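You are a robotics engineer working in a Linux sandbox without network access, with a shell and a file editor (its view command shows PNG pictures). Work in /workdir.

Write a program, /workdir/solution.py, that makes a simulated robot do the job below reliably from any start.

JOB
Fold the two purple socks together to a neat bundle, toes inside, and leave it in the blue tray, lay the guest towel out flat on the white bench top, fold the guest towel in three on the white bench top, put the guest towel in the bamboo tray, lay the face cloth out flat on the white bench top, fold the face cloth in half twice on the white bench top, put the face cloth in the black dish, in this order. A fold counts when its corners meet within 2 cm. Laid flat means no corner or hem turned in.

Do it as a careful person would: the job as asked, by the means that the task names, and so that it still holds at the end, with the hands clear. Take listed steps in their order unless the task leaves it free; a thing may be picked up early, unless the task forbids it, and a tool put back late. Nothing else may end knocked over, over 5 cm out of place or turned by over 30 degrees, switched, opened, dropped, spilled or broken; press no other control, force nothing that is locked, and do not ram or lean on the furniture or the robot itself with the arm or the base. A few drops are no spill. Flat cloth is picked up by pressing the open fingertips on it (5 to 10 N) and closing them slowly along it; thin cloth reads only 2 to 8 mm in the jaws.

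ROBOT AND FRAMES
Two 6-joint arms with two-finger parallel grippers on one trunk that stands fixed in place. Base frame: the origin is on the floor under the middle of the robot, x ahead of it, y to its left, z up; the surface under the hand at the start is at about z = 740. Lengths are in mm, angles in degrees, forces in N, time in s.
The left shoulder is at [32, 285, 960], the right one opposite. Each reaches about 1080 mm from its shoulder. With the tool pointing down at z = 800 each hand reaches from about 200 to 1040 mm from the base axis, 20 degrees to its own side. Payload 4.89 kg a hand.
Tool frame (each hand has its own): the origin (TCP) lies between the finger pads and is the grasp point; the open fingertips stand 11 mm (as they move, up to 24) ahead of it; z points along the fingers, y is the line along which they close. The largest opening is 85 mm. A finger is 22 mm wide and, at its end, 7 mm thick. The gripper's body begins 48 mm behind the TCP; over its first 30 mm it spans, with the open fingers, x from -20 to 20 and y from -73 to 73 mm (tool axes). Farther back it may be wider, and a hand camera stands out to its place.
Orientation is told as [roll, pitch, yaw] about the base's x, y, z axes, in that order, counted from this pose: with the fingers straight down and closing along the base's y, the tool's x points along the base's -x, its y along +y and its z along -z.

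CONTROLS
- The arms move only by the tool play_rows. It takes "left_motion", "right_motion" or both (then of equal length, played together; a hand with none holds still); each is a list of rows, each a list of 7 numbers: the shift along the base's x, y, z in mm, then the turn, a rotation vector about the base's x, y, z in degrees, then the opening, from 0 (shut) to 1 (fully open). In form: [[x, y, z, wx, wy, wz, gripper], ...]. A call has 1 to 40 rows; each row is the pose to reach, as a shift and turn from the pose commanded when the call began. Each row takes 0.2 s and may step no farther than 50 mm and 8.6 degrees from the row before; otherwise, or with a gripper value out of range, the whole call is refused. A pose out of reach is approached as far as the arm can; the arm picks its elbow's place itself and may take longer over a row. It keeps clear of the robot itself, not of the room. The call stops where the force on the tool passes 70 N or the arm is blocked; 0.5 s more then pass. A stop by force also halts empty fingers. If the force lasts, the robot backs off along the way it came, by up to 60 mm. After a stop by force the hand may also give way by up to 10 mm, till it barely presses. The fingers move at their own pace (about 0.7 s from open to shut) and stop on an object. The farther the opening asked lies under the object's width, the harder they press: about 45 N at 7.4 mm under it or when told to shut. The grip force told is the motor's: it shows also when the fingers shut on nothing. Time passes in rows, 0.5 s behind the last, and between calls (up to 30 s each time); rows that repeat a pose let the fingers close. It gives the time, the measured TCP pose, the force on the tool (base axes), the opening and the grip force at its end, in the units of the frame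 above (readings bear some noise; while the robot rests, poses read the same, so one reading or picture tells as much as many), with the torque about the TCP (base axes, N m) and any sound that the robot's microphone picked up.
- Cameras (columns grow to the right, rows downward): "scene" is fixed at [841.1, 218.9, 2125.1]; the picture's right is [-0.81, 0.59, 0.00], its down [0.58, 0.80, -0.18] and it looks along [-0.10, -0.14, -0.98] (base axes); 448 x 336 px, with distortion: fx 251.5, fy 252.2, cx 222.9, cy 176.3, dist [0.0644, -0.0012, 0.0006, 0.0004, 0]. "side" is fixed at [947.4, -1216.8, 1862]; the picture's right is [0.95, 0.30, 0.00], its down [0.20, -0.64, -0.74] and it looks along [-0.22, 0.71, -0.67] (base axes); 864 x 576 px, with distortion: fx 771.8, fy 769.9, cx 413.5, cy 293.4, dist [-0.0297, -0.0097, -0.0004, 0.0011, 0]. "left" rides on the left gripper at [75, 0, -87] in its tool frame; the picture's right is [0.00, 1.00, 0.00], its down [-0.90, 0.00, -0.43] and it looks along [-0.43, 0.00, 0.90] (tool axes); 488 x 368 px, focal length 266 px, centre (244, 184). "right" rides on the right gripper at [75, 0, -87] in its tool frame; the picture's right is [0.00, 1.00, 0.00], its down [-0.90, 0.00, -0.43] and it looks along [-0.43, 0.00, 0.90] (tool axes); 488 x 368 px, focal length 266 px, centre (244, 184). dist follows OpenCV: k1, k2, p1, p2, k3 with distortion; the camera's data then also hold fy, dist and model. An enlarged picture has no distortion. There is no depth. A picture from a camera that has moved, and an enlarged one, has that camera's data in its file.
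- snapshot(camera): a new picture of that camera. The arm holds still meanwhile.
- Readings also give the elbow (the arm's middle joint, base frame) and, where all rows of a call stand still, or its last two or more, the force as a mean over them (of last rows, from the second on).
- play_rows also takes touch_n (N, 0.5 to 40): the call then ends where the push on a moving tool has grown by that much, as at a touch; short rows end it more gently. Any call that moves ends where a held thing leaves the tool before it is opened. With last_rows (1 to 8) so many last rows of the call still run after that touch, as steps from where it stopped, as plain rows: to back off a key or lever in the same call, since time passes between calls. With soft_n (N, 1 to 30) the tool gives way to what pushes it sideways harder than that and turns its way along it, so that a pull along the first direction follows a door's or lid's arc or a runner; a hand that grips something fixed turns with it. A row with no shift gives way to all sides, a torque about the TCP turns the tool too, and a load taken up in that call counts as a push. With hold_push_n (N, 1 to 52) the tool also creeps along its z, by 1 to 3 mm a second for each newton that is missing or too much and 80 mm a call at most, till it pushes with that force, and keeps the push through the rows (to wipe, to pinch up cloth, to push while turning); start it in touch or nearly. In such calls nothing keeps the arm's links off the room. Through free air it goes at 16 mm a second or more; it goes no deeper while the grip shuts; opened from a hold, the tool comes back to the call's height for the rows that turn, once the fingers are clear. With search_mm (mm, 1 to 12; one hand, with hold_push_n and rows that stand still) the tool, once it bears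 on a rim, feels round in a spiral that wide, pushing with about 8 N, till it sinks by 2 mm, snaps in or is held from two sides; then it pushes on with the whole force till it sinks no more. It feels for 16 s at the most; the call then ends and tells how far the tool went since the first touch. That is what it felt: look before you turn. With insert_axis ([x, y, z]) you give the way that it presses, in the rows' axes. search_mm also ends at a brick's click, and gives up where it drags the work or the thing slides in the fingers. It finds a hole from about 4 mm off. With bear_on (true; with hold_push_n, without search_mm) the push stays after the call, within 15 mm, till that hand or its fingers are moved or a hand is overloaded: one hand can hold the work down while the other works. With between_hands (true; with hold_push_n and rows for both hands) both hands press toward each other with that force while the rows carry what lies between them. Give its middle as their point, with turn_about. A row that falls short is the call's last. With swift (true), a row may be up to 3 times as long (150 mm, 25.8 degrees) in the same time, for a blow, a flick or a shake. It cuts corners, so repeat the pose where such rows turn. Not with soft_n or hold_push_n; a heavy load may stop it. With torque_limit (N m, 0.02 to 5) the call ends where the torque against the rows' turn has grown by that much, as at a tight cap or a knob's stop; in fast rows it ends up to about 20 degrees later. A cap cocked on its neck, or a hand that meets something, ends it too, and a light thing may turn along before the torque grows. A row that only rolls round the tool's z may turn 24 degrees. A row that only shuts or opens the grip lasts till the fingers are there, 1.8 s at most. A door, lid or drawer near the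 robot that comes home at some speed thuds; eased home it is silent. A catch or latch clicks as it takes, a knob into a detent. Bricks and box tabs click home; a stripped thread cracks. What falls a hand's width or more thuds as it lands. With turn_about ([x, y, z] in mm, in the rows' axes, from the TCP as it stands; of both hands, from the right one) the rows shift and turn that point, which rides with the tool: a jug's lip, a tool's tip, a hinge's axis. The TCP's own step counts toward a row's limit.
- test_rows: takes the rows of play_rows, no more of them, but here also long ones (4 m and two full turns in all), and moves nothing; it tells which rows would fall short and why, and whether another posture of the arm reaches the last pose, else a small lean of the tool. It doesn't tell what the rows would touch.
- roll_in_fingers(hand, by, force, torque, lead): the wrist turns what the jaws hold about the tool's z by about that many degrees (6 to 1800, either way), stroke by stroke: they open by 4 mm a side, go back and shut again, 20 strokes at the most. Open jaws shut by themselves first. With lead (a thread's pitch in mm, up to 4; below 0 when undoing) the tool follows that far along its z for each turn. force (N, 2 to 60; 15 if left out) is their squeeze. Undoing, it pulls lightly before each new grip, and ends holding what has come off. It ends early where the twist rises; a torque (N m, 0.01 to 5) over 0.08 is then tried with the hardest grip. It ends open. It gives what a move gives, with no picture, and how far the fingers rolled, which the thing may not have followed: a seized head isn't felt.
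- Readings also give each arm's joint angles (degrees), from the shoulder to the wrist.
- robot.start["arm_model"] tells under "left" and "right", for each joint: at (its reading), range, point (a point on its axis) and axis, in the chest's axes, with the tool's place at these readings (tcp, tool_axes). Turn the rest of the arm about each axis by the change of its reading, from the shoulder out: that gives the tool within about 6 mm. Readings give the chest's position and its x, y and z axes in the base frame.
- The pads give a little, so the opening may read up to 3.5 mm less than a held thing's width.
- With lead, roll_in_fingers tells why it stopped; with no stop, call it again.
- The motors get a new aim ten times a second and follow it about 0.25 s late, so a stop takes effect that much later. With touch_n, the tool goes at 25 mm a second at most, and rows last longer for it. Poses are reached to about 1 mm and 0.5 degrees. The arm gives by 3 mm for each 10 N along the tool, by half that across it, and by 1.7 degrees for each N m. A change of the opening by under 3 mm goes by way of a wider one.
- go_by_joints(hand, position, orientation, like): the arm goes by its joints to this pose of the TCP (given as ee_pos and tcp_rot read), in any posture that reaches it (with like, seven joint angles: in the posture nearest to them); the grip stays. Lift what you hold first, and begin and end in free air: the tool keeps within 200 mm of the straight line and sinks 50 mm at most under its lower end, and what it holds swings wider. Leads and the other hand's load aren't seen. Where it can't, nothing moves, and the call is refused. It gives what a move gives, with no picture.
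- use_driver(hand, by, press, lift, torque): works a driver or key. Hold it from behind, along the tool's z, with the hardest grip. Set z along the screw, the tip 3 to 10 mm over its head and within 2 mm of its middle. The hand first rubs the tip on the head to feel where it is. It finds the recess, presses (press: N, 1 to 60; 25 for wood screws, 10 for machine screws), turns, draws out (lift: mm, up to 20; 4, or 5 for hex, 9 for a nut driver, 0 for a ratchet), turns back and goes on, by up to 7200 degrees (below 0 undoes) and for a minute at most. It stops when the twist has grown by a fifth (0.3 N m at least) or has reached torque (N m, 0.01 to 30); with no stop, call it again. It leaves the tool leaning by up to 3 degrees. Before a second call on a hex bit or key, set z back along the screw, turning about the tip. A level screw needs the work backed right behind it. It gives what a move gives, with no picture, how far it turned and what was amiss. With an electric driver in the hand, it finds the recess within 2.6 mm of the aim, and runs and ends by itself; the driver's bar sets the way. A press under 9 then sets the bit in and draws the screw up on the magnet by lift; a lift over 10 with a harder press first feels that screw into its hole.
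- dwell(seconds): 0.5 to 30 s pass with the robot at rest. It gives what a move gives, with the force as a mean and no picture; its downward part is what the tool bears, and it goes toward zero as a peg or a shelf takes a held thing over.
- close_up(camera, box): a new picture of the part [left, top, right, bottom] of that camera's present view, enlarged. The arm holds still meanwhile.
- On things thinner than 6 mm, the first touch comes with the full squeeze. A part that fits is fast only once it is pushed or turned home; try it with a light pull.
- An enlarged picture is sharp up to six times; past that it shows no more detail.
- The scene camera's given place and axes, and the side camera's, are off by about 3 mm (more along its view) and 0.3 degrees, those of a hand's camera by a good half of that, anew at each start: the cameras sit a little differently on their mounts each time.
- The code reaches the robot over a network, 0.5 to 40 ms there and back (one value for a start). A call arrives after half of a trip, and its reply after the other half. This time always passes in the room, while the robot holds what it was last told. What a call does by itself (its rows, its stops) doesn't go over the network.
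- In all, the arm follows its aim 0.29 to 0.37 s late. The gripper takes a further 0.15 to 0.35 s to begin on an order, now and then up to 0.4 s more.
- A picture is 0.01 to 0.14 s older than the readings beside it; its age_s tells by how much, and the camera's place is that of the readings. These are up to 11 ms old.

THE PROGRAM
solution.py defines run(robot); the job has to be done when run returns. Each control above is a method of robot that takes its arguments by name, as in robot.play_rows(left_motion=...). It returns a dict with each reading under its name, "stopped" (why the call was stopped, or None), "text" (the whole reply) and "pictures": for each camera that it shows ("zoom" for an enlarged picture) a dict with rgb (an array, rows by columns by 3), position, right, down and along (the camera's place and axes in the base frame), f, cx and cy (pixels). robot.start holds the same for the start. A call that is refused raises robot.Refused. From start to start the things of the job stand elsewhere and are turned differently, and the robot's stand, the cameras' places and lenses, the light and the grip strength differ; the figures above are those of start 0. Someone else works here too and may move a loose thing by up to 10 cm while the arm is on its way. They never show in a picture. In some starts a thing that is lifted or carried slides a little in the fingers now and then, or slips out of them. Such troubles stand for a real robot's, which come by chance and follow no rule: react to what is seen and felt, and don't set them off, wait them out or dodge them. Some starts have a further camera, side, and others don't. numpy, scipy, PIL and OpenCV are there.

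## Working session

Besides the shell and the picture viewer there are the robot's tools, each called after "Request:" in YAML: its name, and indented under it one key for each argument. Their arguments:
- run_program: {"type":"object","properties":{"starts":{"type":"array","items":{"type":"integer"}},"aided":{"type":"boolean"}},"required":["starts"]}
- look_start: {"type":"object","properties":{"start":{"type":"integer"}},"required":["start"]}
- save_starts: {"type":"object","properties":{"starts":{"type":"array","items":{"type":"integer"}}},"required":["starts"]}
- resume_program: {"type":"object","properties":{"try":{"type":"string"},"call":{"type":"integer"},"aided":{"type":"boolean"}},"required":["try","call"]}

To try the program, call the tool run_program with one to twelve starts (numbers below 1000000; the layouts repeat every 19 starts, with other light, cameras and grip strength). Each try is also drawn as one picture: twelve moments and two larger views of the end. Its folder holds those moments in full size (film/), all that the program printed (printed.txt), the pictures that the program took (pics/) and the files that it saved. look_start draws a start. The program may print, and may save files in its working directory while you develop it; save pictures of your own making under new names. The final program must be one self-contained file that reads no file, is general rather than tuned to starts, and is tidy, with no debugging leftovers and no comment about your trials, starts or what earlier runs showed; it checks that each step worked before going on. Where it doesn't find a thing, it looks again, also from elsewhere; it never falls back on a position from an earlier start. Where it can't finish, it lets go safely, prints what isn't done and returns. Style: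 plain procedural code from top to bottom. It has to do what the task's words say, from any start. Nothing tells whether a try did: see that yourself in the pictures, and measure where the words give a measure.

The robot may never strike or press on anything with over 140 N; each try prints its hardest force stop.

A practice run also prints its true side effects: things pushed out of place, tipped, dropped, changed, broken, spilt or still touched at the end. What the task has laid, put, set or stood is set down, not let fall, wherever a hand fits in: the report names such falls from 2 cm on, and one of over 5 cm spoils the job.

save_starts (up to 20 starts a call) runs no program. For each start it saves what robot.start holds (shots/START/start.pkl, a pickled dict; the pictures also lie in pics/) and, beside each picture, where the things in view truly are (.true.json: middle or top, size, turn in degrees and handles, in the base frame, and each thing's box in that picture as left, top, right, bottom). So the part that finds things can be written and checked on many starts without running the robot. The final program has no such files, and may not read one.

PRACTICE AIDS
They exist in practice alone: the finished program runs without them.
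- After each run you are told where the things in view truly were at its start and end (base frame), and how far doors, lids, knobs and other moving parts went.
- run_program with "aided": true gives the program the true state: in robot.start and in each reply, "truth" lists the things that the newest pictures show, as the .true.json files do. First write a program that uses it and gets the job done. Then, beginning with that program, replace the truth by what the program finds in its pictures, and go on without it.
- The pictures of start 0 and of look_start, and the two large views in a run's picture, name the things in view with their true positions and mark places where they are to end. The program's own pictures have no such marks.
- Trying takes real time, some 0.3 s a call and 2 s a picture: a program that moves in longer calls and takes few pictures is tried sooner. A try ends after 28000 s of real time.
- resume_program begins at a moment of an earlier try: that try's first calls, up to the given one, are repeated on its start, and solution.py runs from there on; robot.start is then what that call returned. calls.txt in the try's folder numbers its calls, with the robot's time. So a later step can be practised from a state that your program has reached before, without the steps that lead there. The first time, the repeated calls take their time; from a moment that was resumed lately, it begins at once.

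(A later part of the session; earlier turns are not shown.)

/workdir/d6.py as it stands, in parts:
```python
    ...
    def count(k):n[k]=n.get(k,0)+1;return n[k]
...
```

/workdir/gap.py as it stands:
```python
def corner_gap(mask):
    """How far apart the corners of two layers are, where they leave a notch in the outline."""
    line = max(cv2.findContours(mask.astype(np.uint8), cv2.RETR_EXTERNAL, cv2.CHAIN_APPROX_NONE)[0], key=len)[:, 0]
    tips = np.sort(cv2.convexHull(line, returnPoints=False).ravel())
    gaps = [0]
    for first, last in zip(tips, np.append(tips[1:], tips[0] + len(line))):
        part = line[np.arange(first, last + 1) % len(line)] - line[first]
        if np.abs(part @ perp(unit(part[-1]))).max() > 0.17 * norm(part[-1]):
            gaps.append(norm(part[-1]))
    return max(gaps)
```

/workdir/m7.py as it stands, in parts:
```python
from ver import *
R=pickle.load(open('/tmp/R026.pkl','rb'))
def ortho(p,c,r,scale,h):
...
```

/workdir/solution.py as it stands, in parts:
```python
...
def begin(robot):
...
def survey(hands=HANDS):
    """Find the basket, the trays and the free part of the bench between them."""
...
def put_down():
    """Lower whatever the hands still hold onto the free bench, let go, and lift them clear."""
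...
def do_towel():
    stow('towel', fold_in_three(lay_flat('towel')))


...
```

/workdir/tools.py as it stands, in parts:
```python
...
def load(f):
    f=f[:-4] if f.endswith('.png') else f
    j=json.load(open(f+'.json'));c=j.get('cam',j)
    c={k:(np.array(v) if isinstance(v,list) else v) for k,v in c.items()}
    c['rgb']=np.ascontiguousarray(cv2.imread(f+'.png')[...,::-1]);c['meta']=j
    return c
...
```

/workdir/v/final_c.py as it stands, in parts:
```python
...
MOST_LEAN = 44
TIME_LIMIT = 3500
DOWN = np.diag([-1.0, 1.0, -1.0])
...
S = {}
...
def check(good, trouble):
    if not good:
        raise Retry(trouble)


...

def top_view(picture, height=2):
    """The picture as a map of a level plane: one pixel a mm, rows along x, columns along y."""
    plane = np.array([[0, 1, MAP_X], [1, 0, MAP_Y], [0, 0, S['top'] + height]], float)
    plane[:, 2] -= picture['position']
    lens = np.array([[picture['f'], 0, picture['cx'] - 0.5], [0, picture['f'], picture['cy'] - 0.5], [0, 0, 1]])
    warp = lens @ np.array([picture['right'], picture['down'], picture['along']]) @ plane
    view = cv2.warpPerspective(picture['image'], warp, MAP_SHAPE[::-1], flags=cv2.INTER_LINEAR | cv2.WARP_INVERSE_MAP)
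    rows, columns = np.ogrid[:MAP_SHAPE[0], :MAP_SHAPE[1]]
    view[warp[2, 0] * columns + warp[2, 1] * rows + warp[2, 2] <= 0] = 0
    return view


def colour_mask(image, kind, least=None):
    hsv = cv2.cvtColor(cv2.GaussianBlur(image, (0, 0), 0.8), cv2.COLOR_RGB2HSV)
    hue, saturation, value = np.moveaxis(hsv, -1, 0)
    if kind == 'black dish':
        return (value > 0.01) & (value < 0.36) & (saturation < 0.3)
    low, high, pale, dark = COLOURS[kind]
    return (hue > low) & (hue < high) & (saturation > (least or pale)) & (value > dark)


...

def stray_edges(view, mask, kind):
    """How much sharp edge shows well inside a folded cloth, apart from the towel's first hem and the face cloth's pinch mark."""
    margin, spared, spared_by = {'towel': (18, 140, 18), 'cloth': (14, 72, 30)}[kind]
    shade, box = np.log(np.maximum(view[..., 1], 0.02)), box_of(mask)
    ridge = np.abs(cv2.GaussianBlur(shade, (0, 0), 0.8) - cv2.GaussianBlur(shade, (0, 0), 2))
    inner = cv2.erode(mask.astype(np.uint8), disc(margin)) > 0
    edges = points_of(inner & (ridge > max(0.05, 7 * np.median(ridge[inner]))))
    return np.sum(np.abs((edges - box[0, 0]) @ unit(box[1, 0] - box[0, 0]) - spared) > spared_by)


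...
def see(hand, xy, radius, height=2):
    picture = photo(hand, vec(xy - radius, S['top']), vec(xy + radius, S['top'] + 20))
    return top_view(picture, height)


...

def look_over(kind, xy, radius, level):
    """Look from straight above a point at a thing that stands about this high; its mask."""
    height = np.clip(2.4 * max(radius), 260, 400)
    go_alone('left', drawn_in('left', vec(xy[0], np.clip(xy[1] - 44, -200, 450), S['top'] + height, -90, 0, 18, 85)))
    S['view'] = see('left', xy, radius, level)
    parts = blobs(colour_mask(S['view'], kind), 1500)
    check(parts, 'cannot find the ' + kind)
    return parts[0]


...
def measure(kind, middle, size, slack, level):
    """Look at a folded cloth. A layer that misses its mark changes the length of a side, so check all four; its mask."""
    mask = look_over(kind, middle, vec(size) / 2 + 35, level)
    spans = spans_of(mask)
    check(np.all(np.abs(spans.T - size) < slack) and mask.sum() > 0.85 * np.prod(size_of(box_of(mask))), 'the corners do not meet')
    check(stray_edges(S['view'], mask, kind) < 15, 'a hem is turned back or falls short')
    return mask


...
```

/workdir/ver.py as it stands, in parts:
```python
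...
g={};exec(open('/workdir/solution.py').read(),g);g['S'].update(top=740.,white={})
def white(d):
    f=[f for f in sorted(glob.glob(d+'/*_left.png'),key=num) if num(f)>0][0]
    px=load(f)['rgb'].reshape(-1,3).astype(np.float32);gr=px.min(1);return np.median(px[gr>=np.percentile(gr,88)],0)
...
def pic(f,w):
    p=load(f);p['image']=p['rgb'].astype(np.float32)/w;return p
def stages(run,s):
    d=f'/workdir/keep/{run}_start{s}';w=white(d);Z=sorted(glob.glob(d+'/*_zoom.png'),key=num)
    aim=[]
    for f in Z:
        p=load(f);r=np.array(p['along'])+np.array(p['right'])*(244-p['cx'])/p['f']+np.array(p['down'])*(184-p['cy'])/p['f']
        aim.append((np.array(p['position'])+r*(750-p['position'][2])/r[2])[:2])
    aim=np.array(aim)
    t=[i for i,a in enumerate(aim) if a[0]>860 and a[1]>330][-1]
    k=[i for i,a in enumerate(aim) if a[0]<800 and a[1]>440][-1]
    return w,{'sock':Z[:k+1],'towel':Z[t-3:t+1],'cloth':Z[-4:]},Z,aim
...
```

View /workdir/v/gap.png

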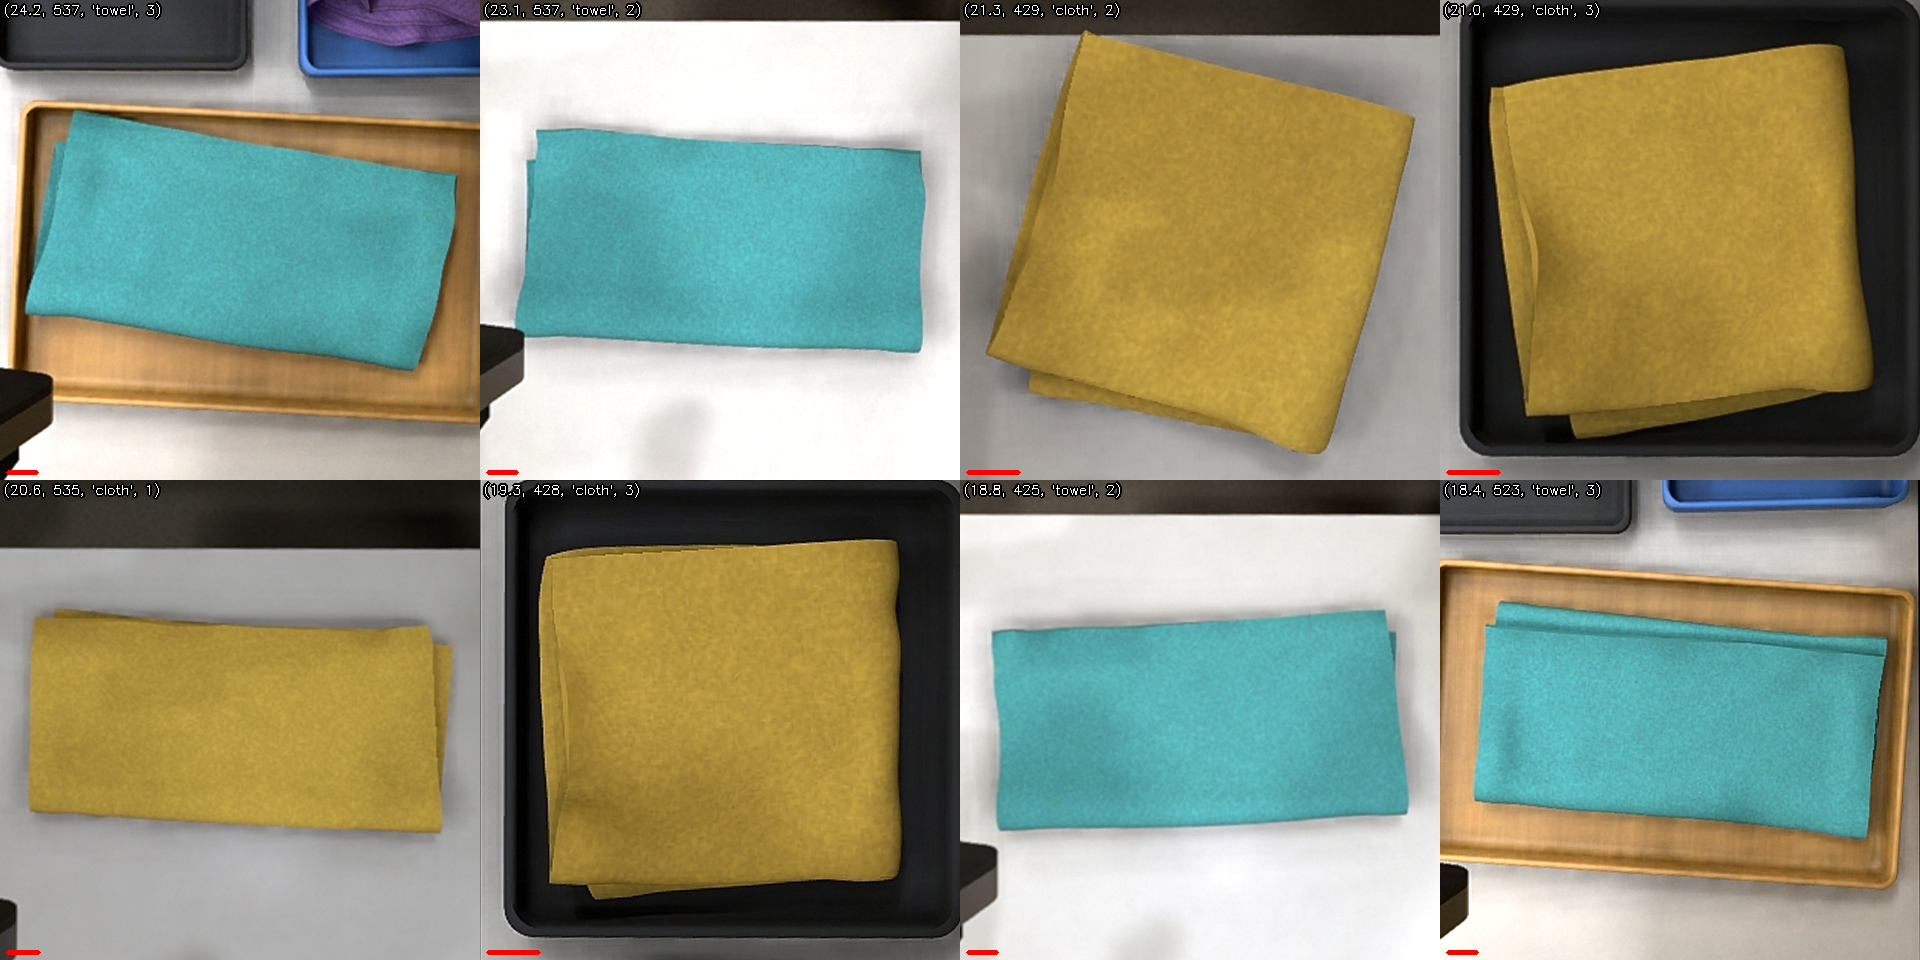

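```bash
cd /workdir && python - <<'E'
def sub(p,a,b):
    t=open(p).read();assert t.count(a)==1,(p,a);open(p,'w').write(t.replace(a,b))
sub('src/see.py','def stray_edges(',open('gap.py').read()+'\n\ndef stray_edges(')
sub('src/folds.py',"    check(stray_edges(S['view'], mask, kind) < 15,","    check(corner_gap(mask) < 19.5, 'two corners lie too far apart')\n    check(stray_edges(S['view'], mask, kind) < 15,")
sub('src/core.py','TIME_LIMIT = 3500','TIME_LIMIT = 6000')
E
python final.py && cp solution.py v/final_d.py && md5sum solution.py && diff v/final_c.py solution.py
cat > m9.py <<'E'
from ver import *
R=pickle.load(open('/tmp/R026.pkl','rb'));ok=0
for s in R:
    w,st=R[s][:2]
    for kind,i,size,slack,level in (('towel',1,(276,282),(10,14),6),('towel',2,(142,284),(9,14),10),('towel',3,(139,284),12,17),('cloth',1,(133.5,272),(7,12),6),('cloth',2,(137,137),9,12),('cloth',3,(137,137),12,17)):
        v=g['S']['view']=g['top_view'](pic(st[kind][i],w),level)
        g['look_over']=lambda *a:g['blobs'](g['colour_mask'](v,kind),1500)[0]
        try:g['measure'](kind,np.zeros(2),size,slack,level);ok+=1
        except g['Retry'] as e:print('rejected',s,kind,i,e)
print('accepted',ok)
d='/workdir/keep/026_start540';w=white(d);n=0
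for f in glob.glob(d+'/*_zoom.png'):
    for m in g['blobs'](g['colour_mask'](g['top_view'](pic(f,w),6),'towel'),1500):g['corner_gap'](m);n+=1
print('irregular outlines without error',n)
print('541 flat picture is close-up number',R[541][2].index(R[541][1]['towel'][0])+1)
E
timeout 120 python m9.py; grep close_up runs/026_start541/calls.txt | cat -n | sed -n 6,18p; sed -n '/^def lay_flat/,/^def fold_hem/p' solution.py
```

```text
929a89b3c83685cbf1cafa687231a532  solution.py
15c15
< TIME_LIMIT = 3500
---
> TIME_LIMIT = 6000
376a377,388
> def corner_gap(mask):
>     """How far apart the corners of two layers are, where they leave a notch in the outline."""
>     line = max(cv2.findContours(mask.astype(np.uint8), cv2.RETR_EXTERNAL, cv2.CHAIN_APPROX_NONE)[0], key=len)[:, 0]
>     tips = np.sort(cv2.convexHull(line, returnPoints=False).ravel())
>     gaps = [0]
>     for first, last in zip(tips, np.append(tips[1:], tips[0] + len(line))):
>         part = line[np.arange(first, last + 1) % len(line)] - line[first]
>         if np.abs(part @ perp(unit(part[-1]))).max() > 0.17 * norm(part[-1]):
>             gaps.append(norm(part[-1]))
>     return max(gaps)
> 
> 
1212a1225
>     check(corner_gap(mask) < 19.5, 'two corners lie too far apart')
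rejected 535 cloth 1 two corners lie too far apart
rejected 537 towel 2 two corners lie too far apart
rejected 537 towel 3 two corners lie too far apart
accepted 63
irregular outlines without error 149
541 flat picture is close-up number 12
     6	54 105.0 s close_up
     7	69 139.9 s close_up
     8	78 162.2 s close_up
     9	86 182.5 s close_up
    10	96 204.1 s close_up
    11	109 236.7 s close_up
    12	122 270.4 s close_up
    13	131 290.4 s close_up
    14	140 309.5 s close_up
    15	154 342.0 s close_up
    16	169 379.1 s close_up
    17	177 399.9 s close_up
    18	187 420.9 s close_up
def lay_flat(kind):
    """Open a cloth out and lay it on the free bench, as often as it takes; its corners."""
    while time_left():
        mask = look(kind)
        stray = mask_of(S['view'], 'cloth') if kind == 'towel' else None
        if stray is not None:
            put_back(stray)
            continue
        hem = None
        if mask is not None:
            corners = flat_corners(mask, kind)
            if corners is not None:
                S['hem passes'] = 0
                return corners
            if S['hem passes'] < 4 and mask.sum() > 0.4 * np.prod(SIZES[kind]):
                hem = best_hem(mask, kind)
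        S['hem passes'] = S['hem passes'] + 1 if hem else 0
        if hem:
            take_hem(hem, kind)
        elif mask is None:
            take_two_corners(take_heap(kind, search(kind)), kind, True)
        else:
            take_two_corners(take_corner(mask, kind), kind, False)
        lay_down(kind)
    raise Retry('it does not lie flat')


# ---------------------------------------------------------------- folding and stowing

def fold_hem(ends, marks, under, pull=0):
```

```bash
cd /workdir && cp v/final_d.py solution.py && cat >> solution.py <<'E'


def run(robot):
    global TIME_LIMIT, corner_gap
    begin(robot)
    TIME_LIMIT = S['reply']['time_s'] + 15
    plain = corner_gap
    corner_gap = lambda mask: print('corner gap', round(plain(mask), 1)) or plain(mask)
    try:
        survey()
        do_towel()
        print('towel step passed')
    except Retry as error:
        print('towel step rejected:', error)
        put_down()
E
python -m py_compile solution.py
```

```text
(no output)
```

Request:
resume_program:
  try: "026_start541"
  call: 122

```text
start 541: the program ran to its end; ended at 352 s after 38 calls; force stops 0; side effects: none; picture: runs/027_start541/film.png
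truly, at the start (base frame, mm): sock tray top [712.0, 520.0, 745.0], turned -84.0 degrees; purple sock middle [718.0, -12.0, 742.0]; purple sock middle [927.0, -12.0, 742.0]; guest towel middle [786.0, -438.0, 777.0]; white bench top top [938.0, 33.0, 740.0], turned -90.0 degrees; bath tray top [945.0, 428.0, 745.0], turned -86.0 degrees; face cloth middle [903.0, -425.0, 767.0]; cloth dish top [708.0, 313.0, 745.0], turned -90.0 degrees; brown laundry basket middle [821.0, -382.0, 772.0], turned -90.0 degrees; black dish middle [708.0, 313.0, 751.0], turned -90.0 degrees; blue tray middle [712.0, 520.0, 756.0], turned -84.0 degrees
truly, at the end (base frame, mm): sock tray top [712.0, 520.0, 745.0], turned -84.0 degrees; purple sock middle [699.0, 518.0, 763.0]; purple sock middle [694.0, 517.0, 761.0]; guest towel middle [950.0, 436.0, 754.0]; white bench top top [938.0, 33.0, 740.0], turned -90.0 degrees; bath tray top [945.0, 428.0, 745.0], turned -86.0 degrees; face cloth middle [903.0, -425.0, 767.0]; cloth dish top [708.0, 313.0, 745.0], turned -90.0 degrees; brown laundry basket middle [821.0, -382.0, 772.0], turned -90.0 degrees; bamboo tray middle [945.0, 428.0, 753.0], turned -86.0 degrees; black dish middle [708.0, 313.0, 751.0], turned -90.0 degrees; blue tray middle [712.0, 520.0, 756.0], turned -84.0 degrees
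truly, parts that move: room door lever turns from 0 (shut) to 40 (open) degrees: -0 at the start, -0 to -0 on the way, -0 at the end
corner gap 3.2
corner gap 0
corner gap 12.1
towel step passed
```

```bash
cd /workdir && cp v/final_d.py solution.py && python -m py_compile solution.py && md5sum solution.py && tail -12 solution.py; grep -n "open(\|imwrite\|truth\|#D\|print(" solution.py
```

```text
929a89b3c83685cbf1cafa687231a532  solution.py


def run(robot):
    begin(robot)
    steps = [('the socks bundled in the blue tray', do_socks), ('the guest towel folded in the bamboo tray', do_towel),
             ('the face cloth folded in the black dish', do_cloth)]
    for done, (name, step) in enumerate(steps):
        if not finish(step):
            print('Not done:', ', '.join(name for name, _ in steps[done:]), '-', S['trouble'])
            return
    play({hand: [rest_pose(hand)] for hand in HANDS})
    print('Done.')
1312:            print('Trying again:', error)
1325:            print('Not done:', ', '.join(name for name, _ in steps[done:]), '-', S['trouble'])
1328:    print('Done.')
```

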